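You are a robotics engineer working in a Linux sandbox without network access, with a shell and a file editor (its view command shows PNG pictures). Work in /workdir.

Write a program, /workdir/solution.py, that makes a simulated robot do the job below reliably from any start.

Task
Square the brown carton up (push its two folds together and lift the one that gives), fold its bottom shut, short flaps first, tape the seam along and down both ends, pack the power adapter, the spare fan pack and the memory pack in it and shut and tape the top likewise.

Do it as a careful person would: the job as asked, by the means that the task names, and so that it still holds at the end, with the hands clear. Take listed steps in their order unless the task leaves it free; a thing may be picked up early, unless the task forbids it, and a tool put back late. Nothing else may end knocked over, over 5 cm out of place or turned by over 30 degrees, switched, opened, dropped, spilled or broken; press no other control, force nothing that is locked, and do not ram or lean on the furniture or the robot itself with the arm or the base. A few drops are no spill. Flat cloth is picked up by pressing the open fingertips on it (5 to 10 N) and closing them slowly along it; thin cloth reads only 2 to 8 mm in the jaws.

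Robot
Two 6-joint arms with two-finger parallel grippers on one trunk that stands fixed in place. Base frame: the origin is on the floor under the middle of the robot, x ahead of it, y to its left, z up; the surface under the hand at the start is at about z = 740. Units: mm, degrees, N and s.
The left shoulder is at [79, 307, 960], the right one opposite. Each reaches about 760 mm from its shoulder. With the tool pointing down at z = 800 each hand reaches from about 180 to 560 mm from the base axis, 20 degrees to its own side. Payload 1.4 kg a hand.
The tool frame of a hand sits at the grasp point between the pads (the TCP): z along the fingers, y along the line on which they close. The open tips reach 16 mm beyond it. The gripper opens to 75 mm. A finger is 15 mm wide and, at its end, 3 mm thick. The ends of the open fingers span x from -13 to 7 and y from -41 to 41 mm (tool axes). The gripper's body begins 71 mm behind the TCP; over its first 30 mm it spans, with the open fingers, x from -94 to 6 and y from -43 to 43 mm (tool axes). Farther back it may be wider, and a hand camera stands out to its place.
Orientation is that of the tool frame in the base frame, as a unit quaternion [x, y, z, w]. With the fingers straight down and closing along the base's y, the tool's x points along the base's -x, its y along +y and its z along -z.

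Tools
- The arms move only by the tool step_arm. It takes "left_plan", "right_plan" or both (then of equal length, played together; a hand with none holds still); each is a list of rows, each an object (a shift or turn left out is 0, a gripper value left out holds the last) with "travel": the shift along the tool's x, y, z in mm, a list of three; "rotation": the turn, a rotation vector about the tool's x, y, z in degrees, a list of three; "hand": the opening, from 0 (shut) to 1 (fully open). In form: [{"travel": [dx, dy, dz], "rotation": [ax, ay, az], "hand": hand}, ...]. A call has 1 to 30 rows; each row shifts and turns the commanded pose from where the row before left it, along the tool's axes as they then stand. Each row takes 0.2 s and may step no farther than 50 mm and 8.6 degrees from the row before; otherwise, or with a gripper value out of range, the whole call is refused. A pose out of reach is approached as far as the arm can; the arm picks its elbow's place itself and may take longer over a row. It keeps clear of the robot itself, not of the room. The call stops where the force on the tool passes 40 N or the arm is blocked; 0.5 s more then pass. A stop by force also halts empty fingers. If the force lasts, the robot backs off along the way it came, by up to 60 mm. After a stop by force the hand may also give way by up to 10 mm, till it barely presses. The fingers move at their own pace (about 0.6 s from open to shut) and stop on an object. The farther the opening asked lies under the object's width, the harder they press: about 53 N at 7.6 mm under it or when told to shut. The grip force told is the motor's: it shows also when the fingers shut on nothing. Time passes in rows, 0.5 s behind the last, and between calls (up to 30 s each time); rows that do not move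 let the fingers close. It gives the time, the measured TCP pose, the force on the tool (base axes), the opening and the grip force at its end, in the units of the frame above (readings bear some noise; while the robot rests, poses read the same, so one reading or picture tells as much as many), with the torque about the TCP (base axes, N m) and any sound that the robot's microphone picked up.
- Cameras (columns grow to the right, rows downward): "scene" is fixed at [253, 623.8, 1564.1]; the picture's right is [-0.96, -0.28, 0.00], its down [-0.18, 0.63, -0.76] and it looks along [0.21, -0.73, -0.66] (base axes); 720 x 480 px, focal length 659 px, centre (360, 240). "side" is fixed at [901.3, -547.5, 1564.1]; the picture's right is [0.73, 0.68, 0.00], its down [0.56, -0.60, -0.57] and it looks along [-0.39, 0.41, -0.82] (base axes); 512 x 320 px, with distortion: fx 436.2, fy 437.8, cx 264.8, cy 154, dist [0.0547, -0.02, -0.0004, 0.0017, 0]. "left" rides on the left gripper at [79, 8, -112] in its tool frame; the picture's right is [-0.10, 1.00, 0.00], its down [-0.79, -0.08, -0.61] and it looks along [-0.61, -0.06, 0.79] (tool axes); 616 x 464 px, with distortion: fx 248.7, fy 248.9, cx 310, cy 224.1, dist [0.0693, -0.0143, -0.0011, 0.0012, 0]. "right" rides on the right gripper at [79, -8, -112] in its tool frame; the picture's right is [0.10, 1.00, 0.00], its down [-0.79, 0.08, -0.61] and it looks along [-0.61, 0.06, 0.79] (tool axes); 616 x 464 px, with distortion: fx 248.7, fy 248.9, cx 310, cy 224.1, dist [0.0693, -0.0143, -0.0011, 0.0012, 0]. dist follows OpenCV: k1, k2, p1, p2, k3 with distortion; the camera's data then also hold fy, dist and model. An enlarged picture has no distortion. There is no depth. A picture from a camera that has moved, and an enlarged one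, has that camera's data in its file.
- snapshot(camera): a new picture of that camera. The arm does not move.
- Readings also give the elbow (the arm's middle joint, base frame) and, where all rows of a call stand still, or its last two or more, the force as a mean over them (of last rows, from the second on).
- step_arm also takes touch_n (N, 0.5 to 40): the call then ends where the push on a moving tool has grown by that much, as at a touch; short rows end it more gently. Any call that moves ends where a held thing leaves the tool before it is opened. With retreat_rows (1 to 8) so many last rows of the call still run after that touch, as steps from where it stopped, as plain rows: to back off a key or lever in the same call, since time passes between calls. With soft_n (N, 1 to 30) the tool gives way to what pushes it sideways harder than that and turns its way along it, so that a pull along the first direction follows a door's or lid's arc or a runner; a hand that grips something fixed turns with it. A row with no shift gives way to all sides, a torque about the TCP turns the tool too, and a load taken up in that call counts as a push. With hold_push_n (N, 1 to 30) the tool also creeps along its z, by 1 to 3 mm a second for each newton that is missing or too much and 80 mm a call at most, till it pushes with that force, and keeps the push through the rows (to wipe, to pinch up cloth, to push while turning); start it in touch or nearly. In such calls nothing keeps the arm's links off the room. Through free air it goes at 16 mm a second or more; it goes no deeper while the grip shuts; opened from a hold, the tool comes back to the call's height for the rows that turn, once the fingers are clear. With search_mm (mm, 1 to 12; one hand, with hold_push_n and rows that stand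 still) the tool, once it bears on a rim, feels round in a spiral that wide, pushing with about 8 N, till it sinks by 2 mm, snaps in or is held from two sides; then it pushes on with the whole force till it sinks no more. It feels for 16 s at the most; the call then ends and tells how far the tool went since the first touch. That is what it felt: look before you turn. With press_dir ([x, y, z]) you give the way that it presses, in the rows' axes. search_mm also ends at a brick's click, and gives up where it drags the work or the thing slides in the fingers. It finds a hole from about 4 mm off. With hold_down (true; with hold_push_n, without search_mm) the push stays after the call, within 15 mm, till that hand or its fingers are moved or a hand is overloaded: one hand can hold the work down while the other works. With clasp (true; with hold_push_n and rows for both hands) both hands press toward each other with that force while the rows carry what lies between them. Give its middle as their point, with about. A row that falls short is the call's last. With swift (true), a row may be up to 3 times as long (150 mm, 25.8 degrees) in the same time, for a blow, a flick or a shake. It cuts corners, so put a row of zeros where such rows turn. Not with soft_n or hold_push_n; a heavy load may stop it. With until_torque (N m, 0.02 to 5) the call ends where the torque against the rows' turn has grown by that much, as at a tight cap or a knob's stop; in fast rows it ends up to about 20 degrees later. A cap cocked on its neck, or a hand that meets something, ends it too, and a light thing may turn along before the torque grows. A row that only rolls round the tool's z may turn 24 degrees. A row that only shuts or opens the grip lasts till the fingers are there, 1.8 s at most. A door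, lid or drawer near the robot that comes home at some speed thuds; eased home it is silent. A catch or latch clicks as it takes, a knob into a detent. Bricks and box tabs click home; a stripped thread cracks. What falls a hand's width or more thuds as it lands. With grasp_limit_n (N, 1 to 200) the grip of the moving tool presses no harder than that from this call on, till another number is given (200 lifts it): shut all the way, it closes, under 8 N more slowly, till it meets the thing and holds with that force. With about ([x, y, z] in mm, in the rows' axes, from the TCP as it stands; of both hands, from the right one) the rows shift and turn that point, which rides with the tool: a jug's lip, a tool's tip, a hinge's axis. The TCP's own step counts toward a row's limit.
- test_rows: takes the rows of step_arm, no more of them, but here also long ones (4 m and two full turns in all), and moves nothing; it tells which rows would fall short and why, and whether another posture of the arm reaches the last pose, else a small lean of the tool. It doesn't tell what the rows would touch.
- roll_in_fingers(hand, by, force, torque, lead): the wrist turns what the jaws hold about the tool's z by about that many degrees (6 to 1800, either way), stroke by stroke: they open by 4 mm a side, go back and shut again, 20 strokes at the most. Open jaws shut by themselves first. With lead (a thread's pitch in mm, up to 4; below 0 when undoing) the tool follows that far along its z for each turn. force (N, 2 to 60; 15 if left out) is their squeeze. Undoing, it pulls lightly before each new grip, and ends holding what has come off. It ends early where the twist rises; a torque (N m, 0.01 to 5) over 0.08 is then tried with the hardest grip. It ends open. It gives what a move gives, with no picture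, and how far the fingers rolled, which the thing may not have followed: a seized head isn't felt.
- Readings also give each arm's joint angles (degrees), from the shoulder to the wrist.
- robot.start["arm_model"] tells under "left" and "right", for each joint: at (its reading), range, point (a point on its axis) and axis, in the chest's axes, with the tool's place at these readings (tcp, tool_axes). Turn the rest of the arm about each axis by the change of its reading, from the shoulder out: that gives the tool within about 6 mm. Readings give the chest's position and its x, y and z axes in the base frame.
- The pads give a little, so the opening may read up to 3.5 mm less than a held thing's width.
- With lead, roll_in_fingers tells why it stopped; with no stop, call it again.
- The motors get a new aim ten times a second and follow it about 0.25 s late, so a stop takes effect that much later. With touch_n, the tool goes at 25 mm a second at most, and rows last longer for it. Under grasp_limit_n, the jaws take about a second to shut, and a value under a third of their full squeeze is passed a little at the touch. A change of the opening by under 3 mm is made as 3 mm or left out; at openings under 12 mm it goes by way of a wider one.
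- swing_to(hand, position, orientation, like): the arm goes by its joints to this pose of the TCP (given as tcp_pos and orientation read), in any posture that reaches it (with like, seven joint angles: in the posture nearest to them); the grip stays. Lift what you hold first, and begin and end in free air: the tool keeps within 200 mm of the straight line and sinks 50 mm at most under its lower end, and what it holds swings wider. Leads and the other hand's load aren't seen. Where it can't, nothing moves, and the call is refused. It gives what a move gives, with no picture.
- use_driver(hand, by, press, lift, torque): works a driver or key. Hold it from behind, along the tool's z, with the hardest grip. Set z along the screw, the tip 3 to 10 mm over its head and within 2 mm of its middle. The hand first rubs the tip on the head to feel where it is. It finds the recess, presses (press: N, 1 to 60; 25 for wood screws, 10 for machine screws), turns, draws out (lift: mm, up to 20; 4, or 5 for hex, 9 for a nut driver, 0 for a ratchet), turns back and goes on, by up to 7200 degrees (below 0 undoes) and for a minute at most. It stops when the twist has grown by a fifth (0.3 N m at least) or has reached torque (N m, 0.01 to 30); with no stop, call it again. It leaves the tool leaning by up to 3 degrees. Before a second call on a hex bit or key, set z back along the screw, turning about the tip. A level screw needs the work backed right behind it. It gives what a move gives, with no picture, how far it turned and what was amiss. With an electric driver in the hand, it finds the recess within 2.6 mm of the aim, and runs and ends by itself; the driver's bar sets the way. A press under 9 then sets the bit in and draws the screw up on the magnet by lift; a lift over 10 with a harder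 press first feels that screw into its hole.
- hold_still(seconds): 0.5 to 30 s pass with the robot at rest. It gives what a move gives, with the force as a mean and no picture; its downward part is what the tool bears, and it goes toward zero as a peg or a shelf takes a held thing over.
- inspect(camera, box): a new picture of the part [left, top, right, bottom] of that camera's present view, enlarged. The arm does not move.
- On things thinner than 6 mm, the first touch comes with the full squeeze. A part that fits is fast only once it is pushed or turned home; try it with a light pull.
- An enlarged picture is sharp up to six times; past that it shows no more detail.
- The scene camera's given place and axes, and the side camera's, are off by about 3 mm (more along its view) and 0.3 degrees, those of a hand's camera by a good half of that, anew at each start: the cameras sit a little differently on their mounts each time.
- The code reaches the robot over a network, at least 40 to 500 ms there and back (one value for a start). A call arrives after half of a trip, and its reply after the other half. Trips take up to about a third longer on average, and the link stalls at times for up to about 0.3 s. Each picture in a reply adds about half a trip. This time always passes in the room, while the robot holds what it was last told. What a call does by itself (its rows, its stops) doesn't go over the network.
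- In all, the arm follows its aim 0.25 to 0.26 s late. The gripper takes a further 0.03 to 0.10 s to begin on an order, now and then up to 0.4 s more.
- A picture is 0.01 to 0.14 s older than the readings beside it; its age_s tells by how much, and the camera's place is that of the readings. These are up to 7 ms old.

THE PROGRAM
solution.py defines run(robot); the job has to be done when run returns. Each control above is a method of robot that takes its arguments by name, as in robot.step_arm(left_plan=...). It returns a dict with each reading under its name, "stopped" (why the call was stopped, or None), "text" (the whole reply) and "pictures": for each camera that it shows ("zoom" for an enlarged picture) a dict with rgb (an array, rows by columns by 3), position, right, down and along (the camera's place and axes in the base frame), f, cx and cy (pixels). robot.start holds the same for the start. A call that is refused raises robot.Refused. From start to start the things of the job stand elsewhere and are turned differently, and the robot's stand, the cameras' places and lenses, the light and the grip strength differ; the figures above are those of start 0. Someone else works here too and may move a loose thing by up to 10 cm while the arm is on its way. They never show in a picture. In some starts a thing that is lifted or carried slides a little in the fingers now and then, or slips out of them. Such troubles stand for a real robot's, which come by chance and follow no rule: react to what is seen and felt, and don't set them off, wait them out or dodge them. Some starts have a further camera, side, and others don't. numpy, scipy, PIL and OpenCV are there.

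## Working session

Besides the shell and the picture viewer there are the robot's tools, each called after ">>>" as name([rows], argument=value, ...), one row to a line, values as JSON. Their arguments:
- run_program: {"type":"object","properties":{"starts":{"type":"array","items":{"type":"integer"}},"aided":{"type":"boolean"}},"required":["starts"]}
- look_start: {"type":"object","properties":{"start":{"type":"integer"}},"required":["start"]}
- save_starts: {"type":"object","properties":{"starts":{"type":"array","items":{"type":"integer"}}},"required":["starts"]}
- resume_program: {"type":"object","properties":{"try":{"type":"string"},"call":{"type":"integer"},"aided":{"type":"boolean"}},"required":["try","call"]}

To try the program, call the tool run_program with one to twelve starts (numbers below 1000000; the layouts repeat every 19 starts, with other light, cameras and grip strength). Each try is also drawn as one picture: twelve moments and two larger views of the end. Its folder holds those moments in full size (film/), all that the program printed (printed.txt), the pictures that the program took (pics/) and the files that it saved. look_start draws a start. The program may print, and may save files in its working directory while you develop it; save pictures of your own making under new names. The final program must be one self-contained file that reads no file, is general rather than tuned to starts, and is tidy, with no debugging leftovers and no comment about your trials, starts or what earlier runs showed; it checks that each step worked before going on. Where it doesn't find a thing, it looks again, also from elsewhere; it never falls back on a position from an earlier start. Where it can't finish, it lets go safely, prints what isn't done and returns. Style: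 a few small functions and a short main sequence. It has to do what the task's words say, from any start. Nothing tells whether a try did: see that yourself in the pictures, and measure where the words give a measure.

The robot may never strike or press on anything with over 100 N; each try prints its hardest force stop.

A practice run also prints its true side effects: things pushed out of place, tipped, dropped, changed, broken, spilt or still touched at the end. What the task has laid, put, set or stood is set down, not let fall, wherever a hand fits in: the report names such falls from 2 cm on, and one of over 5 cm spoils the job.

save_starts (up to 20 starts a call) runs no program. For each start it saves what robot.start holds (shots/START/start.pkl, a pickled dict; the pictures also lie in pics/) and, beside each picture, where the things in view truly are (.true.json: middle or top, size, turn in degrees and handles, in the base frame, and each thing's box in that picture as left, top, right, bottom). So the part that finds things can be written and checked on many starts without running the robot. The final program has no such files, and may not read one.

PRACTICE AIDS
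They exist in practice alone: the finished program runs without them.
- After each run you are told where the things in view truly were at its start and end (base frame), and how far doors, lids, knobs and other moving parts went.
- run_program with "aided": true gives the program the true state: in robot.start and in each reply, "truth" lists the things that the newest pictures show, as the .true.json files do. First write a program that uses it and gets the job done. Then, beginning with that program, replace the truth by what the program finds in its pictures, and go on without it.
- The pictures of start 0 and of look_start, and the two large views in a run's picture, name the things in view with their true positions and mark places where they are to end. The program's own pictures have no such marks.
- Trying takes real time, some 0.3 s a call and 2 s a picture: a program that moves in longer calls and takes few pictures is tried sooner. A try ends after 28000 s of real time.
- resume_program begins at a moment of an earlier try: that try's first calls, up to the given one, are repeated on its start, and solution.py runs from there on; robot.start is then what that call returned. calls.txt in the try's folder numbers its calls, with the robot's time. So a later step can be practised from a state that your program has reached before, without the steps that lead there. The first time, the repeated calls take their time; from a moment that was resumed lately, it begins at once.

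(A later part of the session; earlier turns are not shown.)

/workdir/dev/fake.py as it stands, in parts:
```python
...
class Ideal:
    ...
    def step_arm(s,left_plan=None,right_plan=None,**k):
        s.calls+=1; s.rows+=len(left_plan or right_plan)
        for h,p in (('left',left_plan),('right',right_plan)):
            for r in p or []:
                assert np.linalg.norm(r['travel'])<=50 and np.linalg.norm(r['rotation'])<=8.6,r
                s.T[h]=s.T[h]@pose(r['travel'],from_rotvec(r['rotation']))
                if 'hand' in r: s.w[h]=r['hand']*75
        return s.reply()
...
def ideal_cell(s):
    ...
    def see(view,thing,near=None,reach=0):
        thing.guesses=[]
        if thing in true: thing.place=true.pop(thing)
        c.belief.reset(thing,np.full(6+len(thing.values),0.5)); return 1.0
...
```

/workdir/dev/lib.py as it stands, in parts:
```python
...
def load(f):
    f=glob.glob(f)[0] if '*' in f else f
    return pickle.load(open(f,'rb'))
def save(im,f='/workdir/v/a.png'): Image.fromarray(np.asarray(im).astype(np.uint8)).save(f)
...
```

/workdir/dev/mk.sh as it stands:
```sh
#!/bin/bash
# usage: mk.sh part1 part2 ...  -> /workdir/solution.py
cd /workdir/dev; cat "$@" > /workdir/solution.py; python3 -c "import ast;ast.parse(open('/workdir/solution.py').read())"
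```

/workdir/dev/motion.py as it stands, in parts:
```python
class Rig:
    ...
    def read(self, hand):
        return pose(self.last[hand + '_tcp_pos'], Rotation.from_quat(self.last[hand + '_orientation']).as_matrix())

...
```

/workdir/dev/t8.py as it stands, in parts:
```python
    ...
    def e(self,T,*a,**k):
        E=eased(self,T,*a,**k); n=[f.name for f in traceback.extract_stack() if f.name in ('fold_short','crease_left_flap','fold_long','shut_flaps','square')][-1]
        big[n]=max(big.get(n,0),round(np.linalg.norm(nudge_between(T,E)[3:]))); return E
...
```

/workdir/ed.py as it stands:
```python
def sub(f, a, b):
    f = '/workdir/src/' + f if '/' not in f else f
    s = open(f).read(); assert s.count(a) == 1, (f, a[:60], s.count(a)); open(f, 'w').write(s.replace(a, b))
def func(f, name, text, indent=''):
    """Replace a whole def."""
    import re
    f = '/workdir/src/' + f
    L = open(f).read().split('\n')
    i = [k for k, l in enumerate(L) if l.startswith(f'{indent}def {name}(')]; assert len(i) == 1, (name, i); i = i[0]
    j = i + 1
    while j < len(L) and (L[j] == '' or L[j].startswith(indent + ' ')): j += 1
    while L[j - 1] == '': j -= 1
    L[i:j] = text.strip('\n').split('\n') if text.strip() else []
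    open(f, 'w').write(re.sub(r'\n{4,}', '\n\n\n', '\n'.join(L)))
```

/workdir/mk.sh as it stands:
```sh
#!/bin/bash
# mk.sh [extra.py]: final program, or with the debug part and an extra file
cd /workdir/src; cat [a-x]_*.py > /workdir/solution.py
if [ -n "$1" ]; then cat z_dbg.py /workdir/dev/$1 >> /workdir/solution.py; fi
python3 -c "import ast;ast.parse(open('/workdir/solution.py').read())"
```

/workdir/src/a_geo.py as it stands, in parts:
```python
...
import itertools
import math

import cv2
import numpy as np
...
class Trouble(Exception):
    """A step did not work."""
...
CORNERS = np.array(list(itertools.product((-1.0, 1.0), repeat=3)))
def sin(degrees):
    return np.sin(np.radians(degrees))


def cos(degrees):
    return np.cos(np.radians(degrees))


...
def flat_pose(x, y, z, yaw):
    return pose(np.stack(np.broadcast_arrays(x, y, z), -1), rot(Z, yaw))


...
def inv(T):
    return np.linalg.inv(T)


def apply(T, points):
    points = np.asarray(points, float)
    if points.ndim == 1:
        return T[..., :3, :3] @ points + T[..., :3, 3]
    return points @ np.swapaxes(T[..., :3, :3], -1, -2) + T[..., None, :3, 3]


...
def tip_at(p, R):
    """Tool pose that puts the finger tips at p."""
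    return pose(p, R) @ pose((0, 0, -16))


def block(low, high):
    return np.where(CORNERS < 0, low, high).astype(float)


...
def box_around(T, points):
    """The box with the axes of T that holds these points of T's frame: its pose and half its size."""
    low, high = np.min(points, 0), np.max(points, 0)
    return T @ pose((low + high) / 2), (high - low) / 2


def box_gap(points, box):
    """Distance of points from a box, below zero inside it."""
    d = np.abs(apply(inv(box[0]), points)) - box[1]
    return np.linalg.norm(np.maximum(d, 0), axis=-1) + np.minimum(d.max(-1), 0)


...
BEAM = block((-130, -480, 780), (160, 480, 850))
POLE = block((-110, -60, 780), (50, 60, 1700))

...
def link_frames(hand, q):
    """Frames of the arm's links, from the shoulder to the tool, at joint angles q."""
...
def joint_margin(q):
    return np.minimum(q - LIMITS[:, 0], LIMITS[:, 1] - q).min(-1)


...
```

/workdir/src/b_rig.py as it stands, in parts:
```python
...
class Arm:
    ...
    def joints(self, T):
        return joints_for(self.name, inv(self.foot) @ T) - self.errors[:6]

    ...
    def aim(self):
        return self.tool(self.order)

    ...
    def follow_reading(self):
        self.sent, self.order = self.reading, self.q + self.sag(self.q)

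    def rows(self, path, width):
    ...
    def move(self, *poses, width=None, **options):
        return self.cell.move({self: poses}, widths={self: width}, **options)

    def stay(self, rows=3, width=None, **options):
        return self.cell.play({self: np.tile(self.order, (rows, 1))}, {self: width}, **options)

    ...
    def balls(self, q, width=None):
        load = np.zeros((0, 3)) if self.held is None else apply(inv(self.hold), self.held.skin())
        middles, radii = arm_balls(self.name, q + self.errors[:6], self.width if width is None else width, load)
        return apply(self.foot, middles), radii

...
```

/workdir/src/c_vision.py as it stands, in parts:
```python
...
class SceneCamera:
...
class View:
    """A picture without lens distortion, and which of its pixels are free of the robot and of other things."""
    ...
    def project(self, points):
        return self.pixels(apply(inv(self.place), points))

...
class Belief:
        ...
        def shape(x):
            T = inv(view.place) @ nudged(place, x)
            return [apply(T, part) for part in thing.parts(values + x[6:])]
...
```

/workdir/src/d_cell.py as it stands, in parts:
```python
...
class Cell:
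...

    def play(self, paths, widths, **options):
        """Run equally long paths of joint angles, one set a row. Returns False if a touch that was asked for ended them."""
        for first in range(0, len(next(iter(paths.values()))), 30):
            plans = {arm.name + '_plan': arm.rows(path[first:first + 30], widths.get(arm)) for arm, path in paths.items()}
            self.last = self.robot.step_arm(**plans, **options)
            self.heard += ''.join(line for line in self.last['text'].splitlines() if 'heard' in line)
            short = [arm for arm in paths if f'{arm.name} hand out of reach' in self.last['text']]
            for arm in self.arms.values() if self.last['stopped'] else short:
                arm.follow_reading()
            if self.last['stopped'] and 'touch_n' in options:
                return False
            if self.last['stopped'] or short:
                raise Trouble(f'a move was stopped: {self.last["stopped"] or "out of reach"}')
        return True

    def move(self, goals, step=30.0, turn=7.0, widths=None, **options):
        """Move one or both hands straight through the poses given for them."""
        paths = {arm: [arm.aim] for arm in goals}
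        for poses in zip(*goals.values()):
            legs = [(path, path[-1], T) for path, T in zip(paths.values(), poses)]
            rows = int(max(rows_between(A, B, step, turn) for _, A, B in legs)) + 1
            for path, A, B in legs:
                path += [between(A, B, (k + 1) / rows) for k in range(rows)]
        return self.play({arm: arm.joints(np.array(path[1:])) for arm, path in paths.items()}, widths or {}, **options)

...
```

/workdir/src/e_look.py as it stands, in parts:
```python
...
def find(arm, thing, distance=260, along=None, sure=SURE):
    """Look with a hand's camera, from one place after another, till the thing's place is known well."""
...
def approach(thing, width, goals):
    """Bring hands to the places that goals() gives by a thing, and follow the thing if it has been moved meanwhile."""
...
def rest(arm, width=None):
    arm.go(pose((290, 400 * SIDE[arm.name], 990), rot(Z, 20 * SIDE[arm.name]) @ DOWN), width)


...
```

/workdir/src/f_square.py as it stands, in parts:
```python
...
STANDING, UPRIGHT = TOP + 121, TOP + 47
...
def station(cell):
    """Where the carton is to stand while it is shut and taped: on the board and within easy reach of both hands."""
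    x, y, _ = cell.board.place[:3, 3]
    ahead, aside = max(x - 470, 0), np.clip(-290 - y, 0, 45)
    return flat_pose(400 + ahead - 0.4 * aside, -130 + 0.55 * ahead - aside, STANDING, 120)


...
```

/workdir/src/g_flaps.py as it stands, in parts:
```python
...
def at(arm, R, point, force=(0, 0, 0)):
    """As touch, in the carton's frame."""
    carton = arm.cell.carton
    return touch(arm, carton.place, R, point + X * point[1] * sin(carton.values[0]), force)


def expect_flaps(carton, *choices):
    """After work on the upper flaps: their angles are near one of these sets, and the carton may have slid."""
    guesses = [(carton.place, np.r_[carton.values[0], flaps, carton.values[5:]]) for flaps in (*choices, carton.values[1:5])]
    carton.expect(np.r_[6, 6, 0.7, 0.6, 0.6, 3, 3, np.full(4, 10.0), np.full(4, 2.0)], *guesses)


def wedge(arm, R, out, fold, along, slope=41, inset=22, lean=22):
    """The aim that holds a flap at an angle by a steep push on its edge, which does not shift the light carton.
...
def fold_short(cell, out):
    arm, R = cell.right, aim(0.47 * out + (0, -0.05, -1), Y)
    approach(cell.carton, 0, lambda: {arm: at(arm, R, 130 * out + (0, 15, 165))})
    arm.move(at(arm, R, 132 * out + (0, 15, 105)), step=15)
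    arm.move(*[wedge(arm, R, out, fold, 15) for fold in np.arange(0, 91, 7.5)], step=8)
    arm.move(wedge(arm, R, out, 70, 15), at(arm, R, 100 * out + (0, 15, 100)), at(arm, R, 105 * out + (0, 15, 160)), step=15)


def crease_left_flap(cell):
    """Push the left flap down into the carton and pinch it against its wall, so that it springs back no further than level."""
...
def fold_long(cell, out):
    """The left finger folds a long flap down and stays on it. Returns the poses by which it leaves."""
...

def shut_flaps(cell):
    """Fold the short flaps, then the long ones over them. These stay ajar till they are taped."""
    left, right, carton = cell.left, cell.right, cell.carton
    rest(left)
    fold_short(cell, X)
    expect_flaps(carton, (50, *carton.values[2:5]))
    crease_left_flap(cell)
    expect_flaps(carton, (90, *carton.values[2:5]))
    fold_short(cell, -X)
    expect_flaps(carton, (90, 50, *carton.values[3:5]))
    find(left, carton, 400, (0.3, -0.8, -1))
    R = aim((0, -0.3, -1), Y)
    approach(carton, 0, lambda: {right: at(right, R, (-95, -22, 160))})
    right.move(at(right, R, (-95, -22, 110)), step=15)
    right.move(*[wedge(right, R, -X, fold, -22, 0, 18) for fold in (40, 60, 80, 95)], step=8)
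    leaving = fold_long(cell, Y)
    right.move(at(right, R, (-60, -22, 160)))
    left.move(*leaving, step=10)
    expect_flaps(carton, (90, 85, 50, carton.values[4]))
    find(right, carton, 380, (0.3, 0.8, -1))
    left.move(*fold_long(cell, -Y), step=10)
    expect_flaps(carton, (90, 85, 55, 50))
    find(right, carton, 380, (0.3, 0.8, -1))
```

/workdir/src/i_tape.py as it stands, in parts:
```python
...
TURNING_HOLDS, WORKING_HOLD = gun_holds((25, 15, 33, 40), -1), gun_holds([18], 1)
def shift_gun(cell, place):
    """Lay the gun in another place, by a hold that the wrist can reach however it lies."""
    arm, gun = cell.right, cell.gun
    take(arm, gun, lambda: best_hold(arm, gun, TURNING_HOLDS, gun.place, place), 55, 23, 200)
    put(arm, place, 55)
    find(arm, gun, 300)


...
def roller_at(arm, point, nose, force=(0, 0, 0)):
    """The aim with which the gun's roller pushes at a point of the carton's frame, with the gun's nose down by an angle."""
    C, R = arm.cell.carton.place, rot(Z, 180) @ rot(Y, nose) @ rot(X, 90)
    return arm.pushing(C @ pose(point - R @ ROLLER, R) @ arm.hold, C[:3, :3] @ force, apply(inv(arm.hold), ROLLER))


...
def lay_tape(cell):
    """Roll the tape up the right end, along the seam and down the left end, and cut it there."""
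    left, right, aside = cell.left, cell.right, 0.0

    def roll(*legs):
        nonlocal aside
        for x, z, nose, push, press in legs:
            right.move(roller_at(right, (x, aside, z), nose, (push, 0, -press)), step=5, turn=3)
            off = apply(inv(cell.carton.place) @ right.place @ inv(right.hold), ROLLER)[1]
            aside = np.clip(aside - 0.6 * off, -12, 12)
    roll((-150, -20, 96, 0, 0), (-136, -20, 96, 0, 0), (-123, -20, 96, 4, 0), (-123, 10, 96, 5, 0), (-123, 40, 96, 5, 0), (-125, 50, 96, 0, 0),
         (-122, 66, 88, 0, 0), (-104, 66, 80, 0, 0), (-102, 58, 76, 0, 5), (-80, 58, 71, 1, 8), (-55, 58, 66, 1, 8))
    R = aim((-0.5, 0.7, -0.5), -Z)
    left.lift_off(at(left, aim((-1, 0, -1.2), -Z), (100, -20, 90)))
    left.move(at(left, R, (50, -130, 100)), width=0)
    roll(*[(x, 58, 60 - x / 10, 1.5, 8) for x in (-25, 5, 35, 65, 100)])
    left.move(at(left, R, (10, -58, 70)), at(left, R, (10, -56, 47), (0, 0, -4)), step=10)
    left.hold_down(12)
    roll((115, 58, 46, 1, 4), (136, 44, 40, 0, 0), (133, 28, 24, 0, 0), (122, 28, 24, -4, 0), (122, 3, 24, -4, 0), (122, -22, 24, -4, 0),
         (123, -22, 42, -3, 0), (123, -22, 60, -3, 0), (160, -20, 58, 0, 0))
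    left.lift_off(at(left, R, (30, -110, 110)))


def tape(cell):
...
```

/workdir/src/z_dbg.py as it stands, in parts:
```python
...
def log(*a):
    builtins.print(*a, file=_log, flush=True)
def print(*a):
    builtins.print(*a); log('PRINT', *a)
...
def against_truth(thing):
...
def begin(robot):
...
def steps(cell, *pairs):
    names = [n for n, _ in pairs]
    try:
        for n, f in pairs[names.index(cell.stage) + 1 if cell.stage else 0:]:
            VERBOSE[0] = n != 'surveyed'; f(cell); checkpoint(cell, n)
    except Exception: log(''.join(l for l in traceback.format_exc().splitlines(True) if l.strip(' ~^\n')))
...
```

```bash
cd /workdir && cat > dev/t12.py <<'EOF'
exec(open('/workdir/dev/fake.py').read())
c=ideal_cell(15); c.see(None,c.gun); L,Rr=c.left,c.right; Rr.held,Rr.hold=c.gun,WORKING_HOLD[0]; c.carton.values=np.zeros(9)
legs=[(100,58,50),(115,58,46),(125,51,43),(136,44,40),(135,36,32),(133,28,24),(122,28,24),(122,-22,24),(123,-22,42),(123,-22,60),(160,-20,58)]
def upper(arm,q):
    return apply(link_frames(arm.name,q)[0],[(0,0,z) for z in range(0,265,44)])
def test(st):
    c.carton.place=st
    qs=Rr.joints(np.array([roller_at(Rr,np.array((x,0,z)),n) for x,z,n in legs])); m,r=Rr.balls(qs,22)
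    pole=(box_gap(m,box_around(np.eye(4),POLE))-r).min(); jm=joint_margin(qs).min()
    m=m.reshape(-1,3); r=np.tile(r,len(qs)); out={}
    for x in (10,40,70):
      for az in (95,110,125,140):
        for el in (20,30,45):
          for up in (1,-1):
            R=aim((cos(az)*cos(el),sin(az)*cos(el),-sin(el)),up*Z); q=L.joints(st@tip_at((x,-56,47),R)); a,b=L.balls(q,0)
            a=np.vstack([a,upper(L,q)]); b=np.r_[b,[36]*7]
            out[x,az,el,up]=(int((cdist(m,a)-b-r[:,None]).min()),int(joint_margin(q)),int((box_gap(a,box_around(st,CORNERS*(112,77,45)))-b)[34:].min()))
    return pole,jm,out
for yaw,dx,dy in ((120,0,0),(126,0,0),(120,0,-25),(126,10,-25),(132,20,-25)):
    res=[test(flat_pose(400+ah-0.4*sd+dx,-130+0.55*ah-sd+dy,STANDING,yaw)) for ah,sd in ((0,0),(34,0),(86,0),(0,45))]
    best=sorted(res[0][2],key=lambda k:-min(min(r[2][k][0],3*r[2][k][1]-20,r[2][k][2]) for r in res))[:3]
    print(yaw,dx,dy,'pole',[int(r[0]) for r in res],'jm',[int(r[1]) for r in res],'now',[r[2][10,125,30,-1][0] for r in res])
    for k in best: print('   ',k,[r[2][k] for r in res])
EOF
python3 dev/t12.py; grep -n "POLE\|pole" -r dev/*.py | head -5
```

```text
120 0 0 pole [-21, -5, 18, -35] jm [16, 20, 25, 14] now [-19, -29, -36, -9]
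    (70, 140, 20, -1) [(14, 23, 78), (4, 20, 78), (-9, 18, 78), (26, 27, 78)]
    (70, 140, 30, -1) [(10, 32, 81), (-2, 30, 81), (-16, 28, 81), (15, 35, 81)]
    (70, 140, 45, 1) [(20, 6, 63), (10, 11, 63), (-17, 19, 63), (20, -2, 63)]
126 0 0 pole [-41, -16, 8, -58] jm [18, 22, 29, 15] now [0, -19, -25, 27]
    (70, 140, 20, -1) [(26, 28, 78), (20, 25, 78), (3, 21, 78), (26, 33, 78)]
    (40, 140, 20, -1) [(26, 29, 60), (18, 26, 60), (0, 22, 60), (26, 34, 60)]
    (70, 140, 30, -1) [(15, 36, 81), (15, 33, 81), (0, 31, 81), (15, 40, 81)]
120 0 -25 pole [-21, -1, 22, -35] jm [16, 20, 26, 14] now [-24, -28, -30, 0]
    (70, 140, 20, -1) [(19, 25, 78), (7, 22, 78), (-6, 19, 78), (26, 29, 78)]
    (70, 140, 30, -1) [(15, 33, 81), (3, 31, 81), (-15, 29, 81), (15, 37, 81)]
    (40, 140, 20, -1) [(16, 26, 60), (4, 23, 60), (-20, 20, 60), (26, 30, 60)]
126 10 -25 pole [-33, -7, 18, -49] jm [19, 24, 30, 17] now [6, -6, -24, 27]
    (70, 140, 20, -1) [(26, 29, 78), (25, 26, 78), (7, 22, 78), (26, 35, 78)]
    (40, 140, 20, -1) [(26, 31, 60), (21, 28, 60), (1, 24, 60), (26, 35, 60)]
    (70, 140, 30, -1) [(15, 37, 81), (15, 35, 81), (0, 32, 81), (15, 41, 81)]
132 20 -25 pole [-43, -15, 16, -61] jm [23, 29, 36, 20] now [27, 17, -14, 27]
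    (70, 140, 20, -1) [(26, 35, 78), (26, 32, 78), (24, 27, 78), (26, 41, 78)]
    (40, 140, 20, -1) [(26, 36, 60), (26, 33, 60), (21, 28, 60), (26, 41, 60)]
    (70, 125, 20, -1) [(34, 22, 78), (34, 20, 78), (21, 18, 78), (34, 26, 78)]
dev/t12.py:9:    pole=(box_gap(m,box_around(np.eye(4),POLE))-r).min(); jm=joint_margin(qs).min()
dev/t12.py:18:    return pole,jm,out
dev/t12.py:22:    print(yaw,dx,dy,'pole',[int(r[0]) for r in res],'jm',[int(r[1]) for r in res],'now',[r[2][10,125,30,-1][0] for r in res])
```

View /workdir/runs/069_start9/film.png

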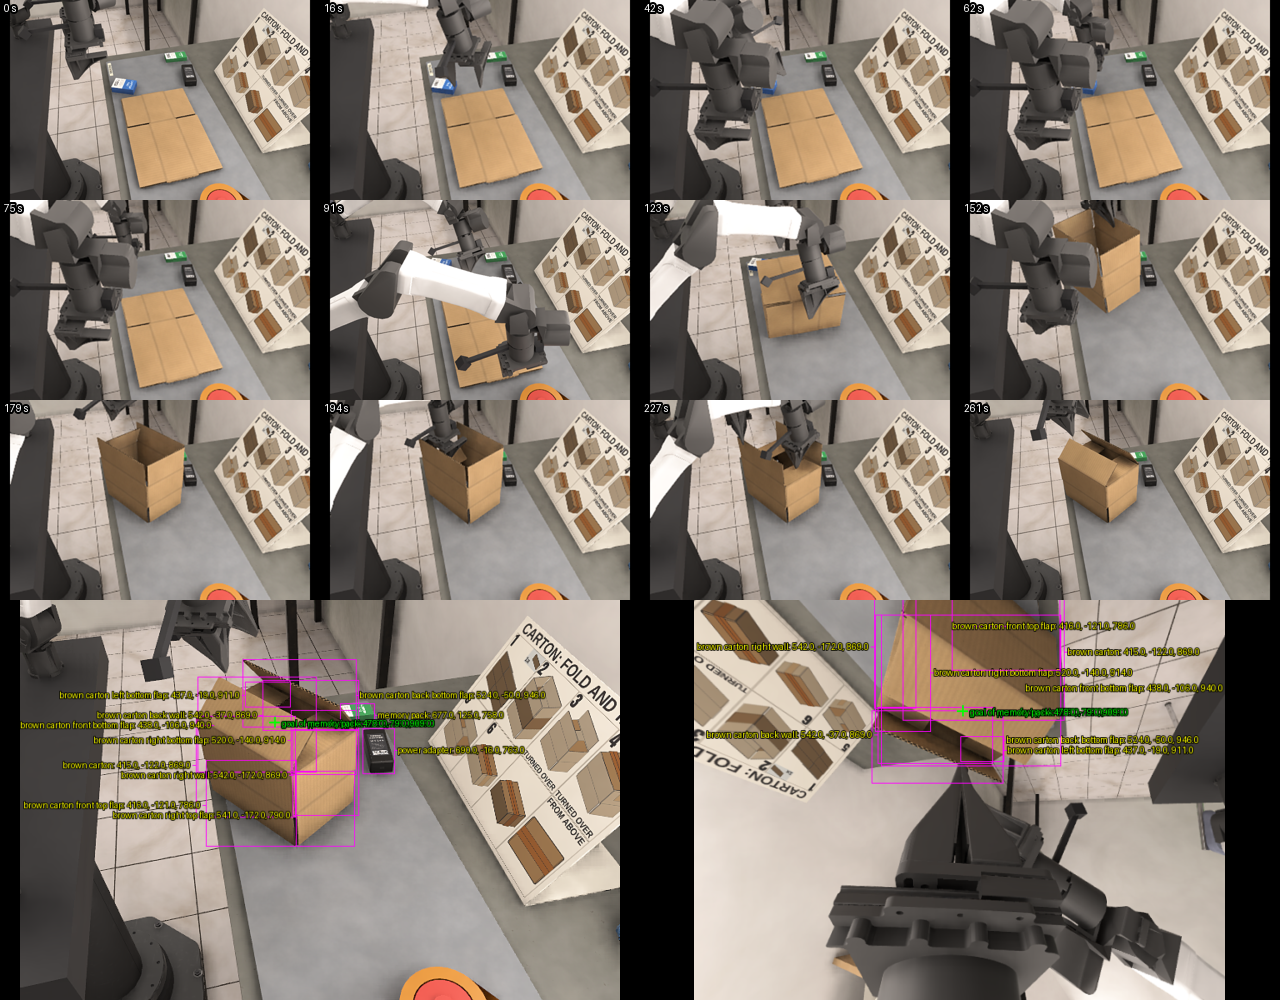

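```bash
cd /workdir && cat > /tmp/v.py <<'EOF'
exec(open('/workdir/dev/fake.py').read())
from PIL import Image
ims=[]
for s in (0,3):
    st=load(f'/workdir/shots/{s}/start.pkl')
    for cam in ('scene','side'):
        if cam not in st['pictures']: continue
        v=View(SceneCamera(),st['pictures'][cam]); im=v.rgb.astype(np.uint8).copy()
        for B,col in ((POLE,(255,0,0)),(BEAM,(0,255,0))):
            for i in range(8):
                for j in range(i):
                    if (CORNERS[i]!=CORNERS[j]).sum()==1:
                        P=np.linspace(B[i],B[j],60); P=P[apply(inv(v.place),P)[:,2]>50]
                        for p in v.project(P): cv2.circle(im,(int(np.clip(p[0],-9,9999)),int(np.clip(p[1],-9,9999))),1,col,-1)
        ims.append(cv2.resize(im,(640,420)))
Image.fromarray(np.hstack(ims[:2])).save('/workdir/v/a.png')
EOF
python3 /tmp/v.py
```

```text
(no output)
```

View /workdir/v/a.png

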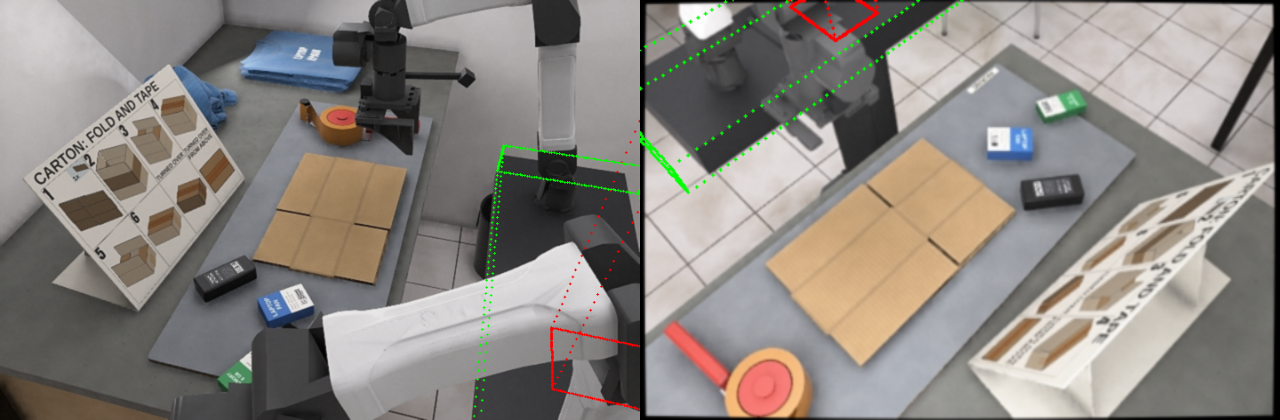

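```bash
cd /workdir && cat > /tmp/v.py <<'EOF'
exec(open('/workdir/dev/fake.py').read())
from PIL import Image
c=[]
for s in range(39):
    st=load(f'/workdir/shots/{s}/start.pkl')
    for cam in ('scene','side'):
        if cam not in st['pictures']: continue
        v=View(SceneCamera(),st['pictures'][cam]); p=v.project(np.array([(0,0,z) for z in range(850,1300,30)])); H,W=v.rgb.shape[:2]
        c.append((((p>0)&(p<(W,H))).all(1).sum(),s,cam))
c.sort(reverse=True); print(c[:6]); ims=[]
for _,s,cam in c[:4]:
    v=View(SceneCamera(),load(f'/workdir/shots/{s}/start.pkl')['pictures'][cam]); im=v.rgb.astype(np.uint8).copy()
    for B,col in ((POLE,(255,0,0)),):
        for i in range(8):
            for j in range(i):
                if (CORNERS[i]!=CORNERS[j]).sum()==1:
                    P=np.linspace(B[i],B[j],60); P=P[apply(inv(v.place),P)[:,2]>50]
                    for p in v.project(P): cv2.circle(im,(int(np.clip(p[0],-9,9999)),int(np.clip(p[1],-9,9999))),1,col,-1)
    ims.append(cv2.resize(im,(480,320)))
Image.fromarray(np.vstack([np.hstack(ims[:2]),np.hstack(ims[2:])])).save('/workdir/v/a.png')
EOF
python3 /tmp/v.py
```

```text
[(np.int64(15), 38, 'side'), (np.int64(15), 37, 'side'), (np.int64(15), 36, 'side'), (np.int64(15), 35, 'side'), (np.int64(15), 30, 'side'), (np.int64(15), 29, 'scene')]
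```

View /workdir/v/a.png

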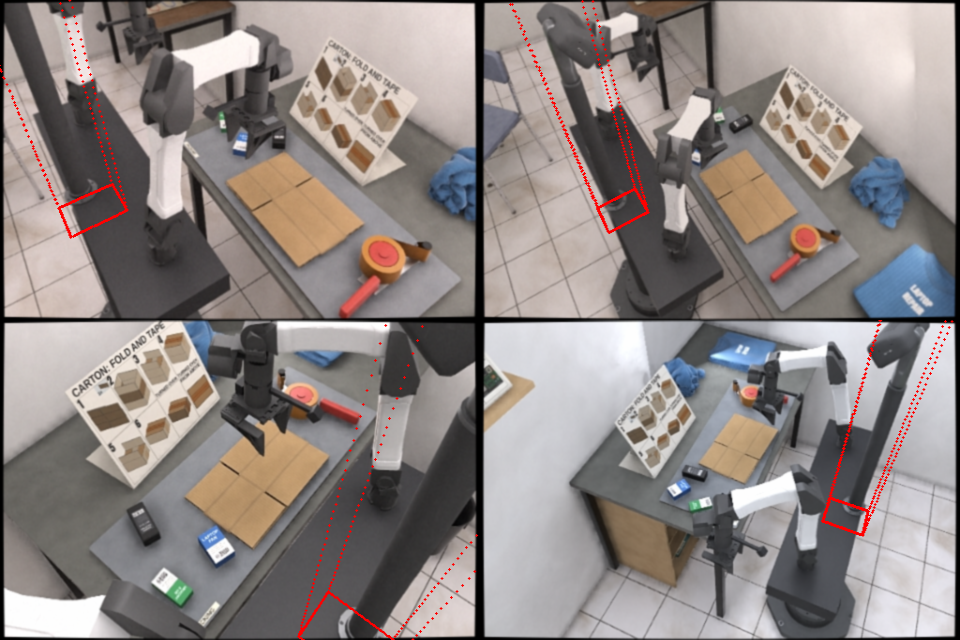

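```bash
cd /workdir && cat > /tmp/e.py <<'EOF'
exec(open('/workdir/ed.py').read())
sub('a_geo.py',"POLE = block((-110, -60, 780), (50, 60, 1700))","POLE = block((-110, -45, 780), (-15, 45, 1700))")
sub('f_square.py',"STANDING, 120)","STANDING, 126)")
sub('i_tape.py',"R = aim((-0.5, 0.7, -0.5), -Z)","R = aim((-0.7, 0.6, -0.36), -Z)")
sub('i_tape.py',"at(left, R, (50, -130, 100))","at(left, R, (70, -130, 100))")
sub('i_tape.py',"at(left, R, (10, -58, 70)), at(left, R, (10, -56, 47), (0, 0, -4))","at(left, R, (45, -58, 70)), at(left, R, (45, -56, 47), (0, 0, -4))")
sub('i_tape.py',"at(left, R, (30, -110, 110))","at(left, R, (55, -110, 100))")
func('g_flaps.py','shut_flaps','''
def shut_flaps(cell):
    """Fold the short flaps, then the long ones over them. These stay ajar till they are taped."""
    left, right, carton = cell.left, cell.right, cell.carton
    rest(left)
    fold_short(cell, X)
    expect_flaps(carton, (50, *carton.values[2:5]))
    crease_left_flap(cell)
    expect_flaps(carton, (90, *carton.values[2:5]))
    fold_short(cell, -X)
    expect_flaps(carton, (90, 50, *carton.values[3:5]))
    find(left, carton, 400, (0.3, -0.8, -1))
    R = aim((0, -0.3, -1), Y)
    approach(carton, 0, lambda: {right: at(right, R, (-95, -22, 160))})
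    right.move(at(right, R, (-95, -22, 110)), step=15)
    right.move(*[wedge(right, R, -X, fold, -22, 0, 18) for fold in (40, 60, 80, 95)], step=8)
    leaving = fold_long(cell, Y)
    right.move(at(right, R, (-60, -22, 70)), at(right, R, (-60, 25, 70)), wedge(right, R, Y, 90, -60, 0, 24), step=10)
    left.move(*leaving, step=10)
    left.move(*fold_long(cell, -Y), step=10)
    right.move(at(right, R, (-60, 38, 75)), at(right, R, (-60, 50, 150)), step=10)
    expect_flaps(carton, (90, 85, 50, 50))
    find(right, carton, 380, (0.3, 0.8, -1))
''')
sub('d_cell.py',"""            if self.last['stopped'] and 'touch_n' in options:
                return False
            if self.last['stopped'] or short:
                raise Trouble(f'a move was stopped: {self.last["stopped"] or "out of reach"}')
        return True
""","""            if 'left the tool' in (self.last['stopped'] or '') and not any(arm.held for arm in paths):
                return self.play({arm: path[-1:].repeat(4, 0) for arm, path in paths.items()}, widths, **options)
            if self.last['stopped'] or short:
                raise Trouble(f'a move was stopped: {self.last["stopped"] or "out of reach"}')
""")
EOF
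grep -n "touch_n\|settle" src/*.py; cat dev/t8.py dev/t9.py
```

```text
src/b_rig.py:114:    def settle(self, T, tolerance=1.5):
src/d_cell.py:40:            if self.last['stopped'] and 'touch_n' in options:
exec(open('/workdir/dev/fake.py').read())
import traceback
Arm.pushing=lambda s,T,f,p=None:T
for s in range(19):
    c=ideal_cell(s); t0=time.time(); low=[99,99]; big={}
    rows=Arm.rows; eased=Arm.eased
    def e(self,T,*a,**k):
        E=eased(self,T,*a,**k); n=[f.name for f in traceback.extract_stack() if f.name in ('fold_short','crease_left_flap','fold_long','shut_flaps','square')][-1]
        big[n]=max(big.get(n,0),round(np.linalg.norm(nudge_between(T,E)[3:]))); return E
    Arm.eased=e
    try:
        survey(c)
        square(c); stand_up(c); shut_flaps(c); a=big; big={}
        c.carton.place[2,3]=UPRIGHT; c.carton.values=np.r_[0,np.zeros(4),np.full(4,90.)]; shut_flaps(c)
        print(s,list(a.values()),list(big.values()),c.robot.rows,c.robot.calls,c.robot.pics,round(time.time()-t0))
    except Trouble as e: print(s,e,[(f.name,f.lineno) for f in traceback.extract_tb(e.__traceback__)[1:4]])
    Arm.eased=eased
exec(open('/workdir/dev/fake.py').read())
import traceback,sys
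Arm.pushing=lambda s,T,f,p=None:T
_take=take
def take(arm,thing,ch,width,thickness,force):
    arm.cell.robot.thick=thickness
    try: _take(arm,thing,ch,width,thickness,force)
    finally: pass
_sa=Ideal.step_arm
def sa(s,**k):
    r=_sa(s,**k)
    for h in SIDE:
        if 'grasp_limit_n' in k and k.get(h+'_plan') and s.w[h]==0: s.w[h]=getattr(s,'thick',3); s.thick=3
    return s.reply()
Ideal.step_arm=sa
_parking=parking
_park=park
def park(p):
    T=_parking(p.cell.left,p); a='L'
    if T is None: T=_parking(p.cell.right,p); a='R'
    print(a,' ',p.name[:3],'way' if in_the_way(p,p.place)>0 else 'reach',*p.place[:2,3].round().astype(int),round(heading(p.place)),'->',*(['NONE'] if T is None else [*T[:2,3].round().astype(int),round(heading(T))]),end=';'); return _park(p)
for s in (map(int,sys.argv[1:]) if sys.argv[1:] else range(19)):
    c=ideal_cell(s); t0=time.time()
    try:
        survey(c); make_room(c); rest(c.left)
        print(' |',end='')
        c.carton.place=station(c); c.carton.place[2,3]=UPRIGHT; c.carton.values=np.r_[0,np.zeros(4),np.full(4,90.)]
        pack_all(c); print(' OK',s)
    except Trouble as e: print(s,e,[(f.name,f.lineno) for f in traceback.extract_tb(e.__traceback__)[1:5]])
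```

```bash
cd /workdir && python3 - <<'EOF'
s=open('/tmp/e.py').read()
s=s[:s.index("sub('d_cell.py'")]
exec(s)
func('d_cell.py','play','''
    def play(self, paths, widths, **options):
        """Run equally long paths of joint angles, one set a row. A stop is trouble, unless it only tells that jaws ran empty as meant."""
        first = 0
        while first < len(next(iter(paths.values()))):
            plans = {arm.name + '_plan': arm.rows(path[first:first + 30], widths.get(arm)) for arm, path in paths.items()}
            self.last = self.robot.step_arm(**plans, **options)
            self.heard += ''.join(line for line in self.last['text'].splitlines() if 'heard' in line)
            stop, short = self.last['stopped'], [arm for arm in paths if f'{arm.name} hand out of reach' in self.last['text']]
            for arm in self.arms.values() if stop else short:
                arm.follow_reading()
            emptied = re.search(r'row (\\d+).*left the tool', stop or '')
            if emptied and not any(arm.held for arm in paths):
                first += int(emptied[1]) - 1
            elif stop or short:
                raise Trouble(f'a move was stopped: {stop or "out of reach"}')
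            else:
                first += 30
''','    ')
sub('a_geo.py','import math\n','import math\nimport re\n')
func('b_rig.py','settle','','    ')
sub('b_rig.py',"        return self.cell.move({self: poses}","        self.cell.move({self: poses}")
sub('b_rig.py',"        return self.cell.play({self: np.tile","        self.cell.play({self: np.tile")
sub('d_cell.py',"        return self.play({arm: arm.joints","        self.play({arm: arm.joints")
EOF
grep -n -B2 -A4 "def hold_down" src/b_rig.py
sed -i 's/^        square(c); stand_up/        push_folds(c,3,22); c.carton.values[0]=0; stand_up/; s/'"'square'"'/'"'push_folds'"'/' dev/t8.py
(python3 dev/t8.py > /tmp/t8.txt 2>&1 &) ; python3 dev/t10.py 0 2 8 9 15 17 ; python3 dev/t9.py | cut -c1-200; cat /tmp/t8.txt
```

```text
113-
114-
115:    def hold_down(self, force):
116-        self.stay(15, hold_push_n=force, press_dir=(self.reading[:3, :3].T @ -Z).tolist(), hold_down=True)
117-
118-    def lift_off(self, *poses):
119-        """Leave a hold_down. The robot has shifted the aim by itself; the force tells by how much."""
0 [-34.   3.  18.] take_gr(13, 43) hold_ll(46, 80) lay_tar(23, 0) lay_tal(21, 8) taper(13, 67) turn_ol(29, 33) turn_or(12, 6)
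      take_gr(14, 71) lay_tar(25, 6) lay_tal(20, 10) taper(14, 64)
2 [-2. -0. 48.] take_gr(29, 26) hold_ll(47, 80) lay_tar(18, 8) lay_tal(23, 20) taper(37, 62) turn_ol(24, 30) turn_or(12, 6)
      lay_tar(21, 0)
8 [-34.   3.   6.] take_gr(15, 43) hold_ll(45, 79) lay_tar(16, 8) lay_tal(26, 20) taper(15, 58) turn_ol(20, 39) turn_or(13, -3)
      lay_tar(18, 0)
9 [-34.   2.  30.] take_gr(12, 43) hold_ll(43, 79) lay_tar(29, -15) lay_tal(12, -7) taper(20, 71) turn_ol(36, 43) turn_or(10, 13)
      lay_tar(31, -10) lay_tal(13, -8)
15 [-34.   2.  18.] take_gr(19, 43) hold_ll(47, 80) lay_tar(18, 8) lay_tal(23, 20) taper(19, 65) turn_ol(24, 30) turn_or(12, 6)
      lay_tar(21, 0)
17 [-34.   3.  12.] take_gr(14, 43) hold_ll(47, 80) lay_tar(18, 8) lay_tal(23, 20) taper(14, 65) turn_ol(24, 30) turn_or(12, 6)
      lay_tar(21, 0)
L   fan way 492 3 41 -> 379 80 26;L   pow way 619 -30 51 -> 579 30 -24; |L   mem reach 507 146 63 -> 504 130 18; OK 0
L   pow way 510 75 116 -> 535 105 146; | OK 1
L   fan way 217 118 -30 -> 310 180 -90;L   pow way 452 132 3 -> 460 155 -42; | OK 2
L   fan way 390 85 -174 -> 431 136 -174;L   pow way 617 122 17 -> 606 136 2; | OK 3
L   pow way 544 69 89 -> 560 105 134; |L   fan reach 401 140 -109 -> 385 130 -94; OK 4
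L   fan way 471 53 15 -> 449 103 0;L   pow way 589 81 3 -> 624 103 3; | OK 5
L   fan way 301 -81 173 -> 260 -20 -112;L   pow way 502 -68 3 -> 510 -20 -27; | OK 6
L   fan way 297 154 143 -> 277 189 83; | OK 7
L   fan way 357 -94 177 -> 460 55 177;L   pow way 502 -68 3 -> 535 -95 -57;L   mem way 350 10 -99 -> 310 30 -99; |L   fan reach 460 55 177 -> 460 55 162; OK 8
L   fan way 429 -16 -25 -> 431 127 -25;R   pow reach 690 -16 81 -> 581 52 111; | OK 9
L   fan way 318 -42 47 -> 310 55 77;L   pow way 500 -30 -85 -> 485 55 -85; | OK 10
L   pow way 552 82 3 -> 410 180 -72; |L   fan reach 316 104 -159 -> 335 80 -159; OK 11
L   pow way 542 14 3 -> 324 62 3; | OK 12
L   fan way 398 91 -74 -> 347 127 -89; | OK 13
L   fan way 359 22 -143 -> 385 80 -158;L   pow way 550 10 -151 -> 585 55 164; | OK 14
L   fan way 302 67 -65 -> 330 106 -95; | OK 15
L   pow way 643 33 4 -> 429 130 -56; |L   fan reach 667 137 -120 -> 629 80 165; OK 16
L   fan way 333 8 -16 -> 335 55 14; | OK 17
L   fan way 354 84 31 -> 360 130 31; | OK 18
0 [0, 15, 21, 10, 0] [5, 7, 0, 0] 1117 98 39 3
1 [7, 14, 18, 5, 0] [0, 5, 0, 0] 1158 98 39 3
2 [7, 14, 18, 5, 0] [0, 5, 0, 0] 1131 98 39 4
3 [14, 17, 21, 10, 0] [5, 7, 0, 0] 1151 99 39 3
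4 [7, 14, 18, 5, 0] [0, 5, 0, 0] 1156 98 39 3
5 [11, 15, 21, 10, 0] [5, 7, 0, 0] 1124 98 39 3
6 [0, 15, 18, 5, 0] [0, 5, 0, 0] 1170 101 39 3
7 [15, 14, 18, 5, 0] [0, 5, 0, 0] 1148 99 39 3
8 [0, 15, 18, 5, 0] [0, 5, 0, 0] 1172 101 39 3
9 [7, 21, 25, 18, 0] [11, 14, 10, 0] 1135 99 39 3
10 [0, 14, 18, 5, 0] [0, 5, 0, 0] 1165 99 39 3
11 [12, 14, 18, 5, 0] [0, 5, 0, 0] 1168 99 39 3
12 [0, 14, 18, 5, 0] [0, 5, 0, 0] 1152 99 39 3
13 [11, 15, 21, 10, 0] [5, 7, 0, 0] 1118 98 39 3
14 [5, 17, 21, 10, 0] [7, 7, 0, 0] 1131 98 39 3
15 [0, 14, 18, 5, 0] [0, 5, 0, 0] 1159 101 39 3
16 [15, 21, 25, 16, 0] [11, 14, 7, 0] 1121 98 39 4
17 [0, 14, 18, 5, 0] [0, 5, 0, 0] 1152 100 39 3
18 [7, 14, 18, 5, 0] [0, 5, 0, 0] 1161 98 39 3
```

```bash
cd /workdir && cat > dev/x2.py <<'EOF'
def taping(cell):
    tape(cell); log('HEARD', cell.heard.count('rip'), cell.heard.count('snap'), against_truth(cell.carton))
def run(robot):
    steps(begin(robot), ('surveyed', survey), ('room', make_room), ('square', square), ('standing', stand_up), ('shut', shut_flaps), ('taped', taping),
          ('turned', turn_over), ('packed', pack_all), ('shut2', shut_flaps), ('taped2', taping), ('home', lambda c: shift_gun(c, c.gun_home)),
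          ('end', lambda c: [rest(a) for a in c.arms.values()]))
EOF
./mk.sh x2.py
```

```text
(no output)
```

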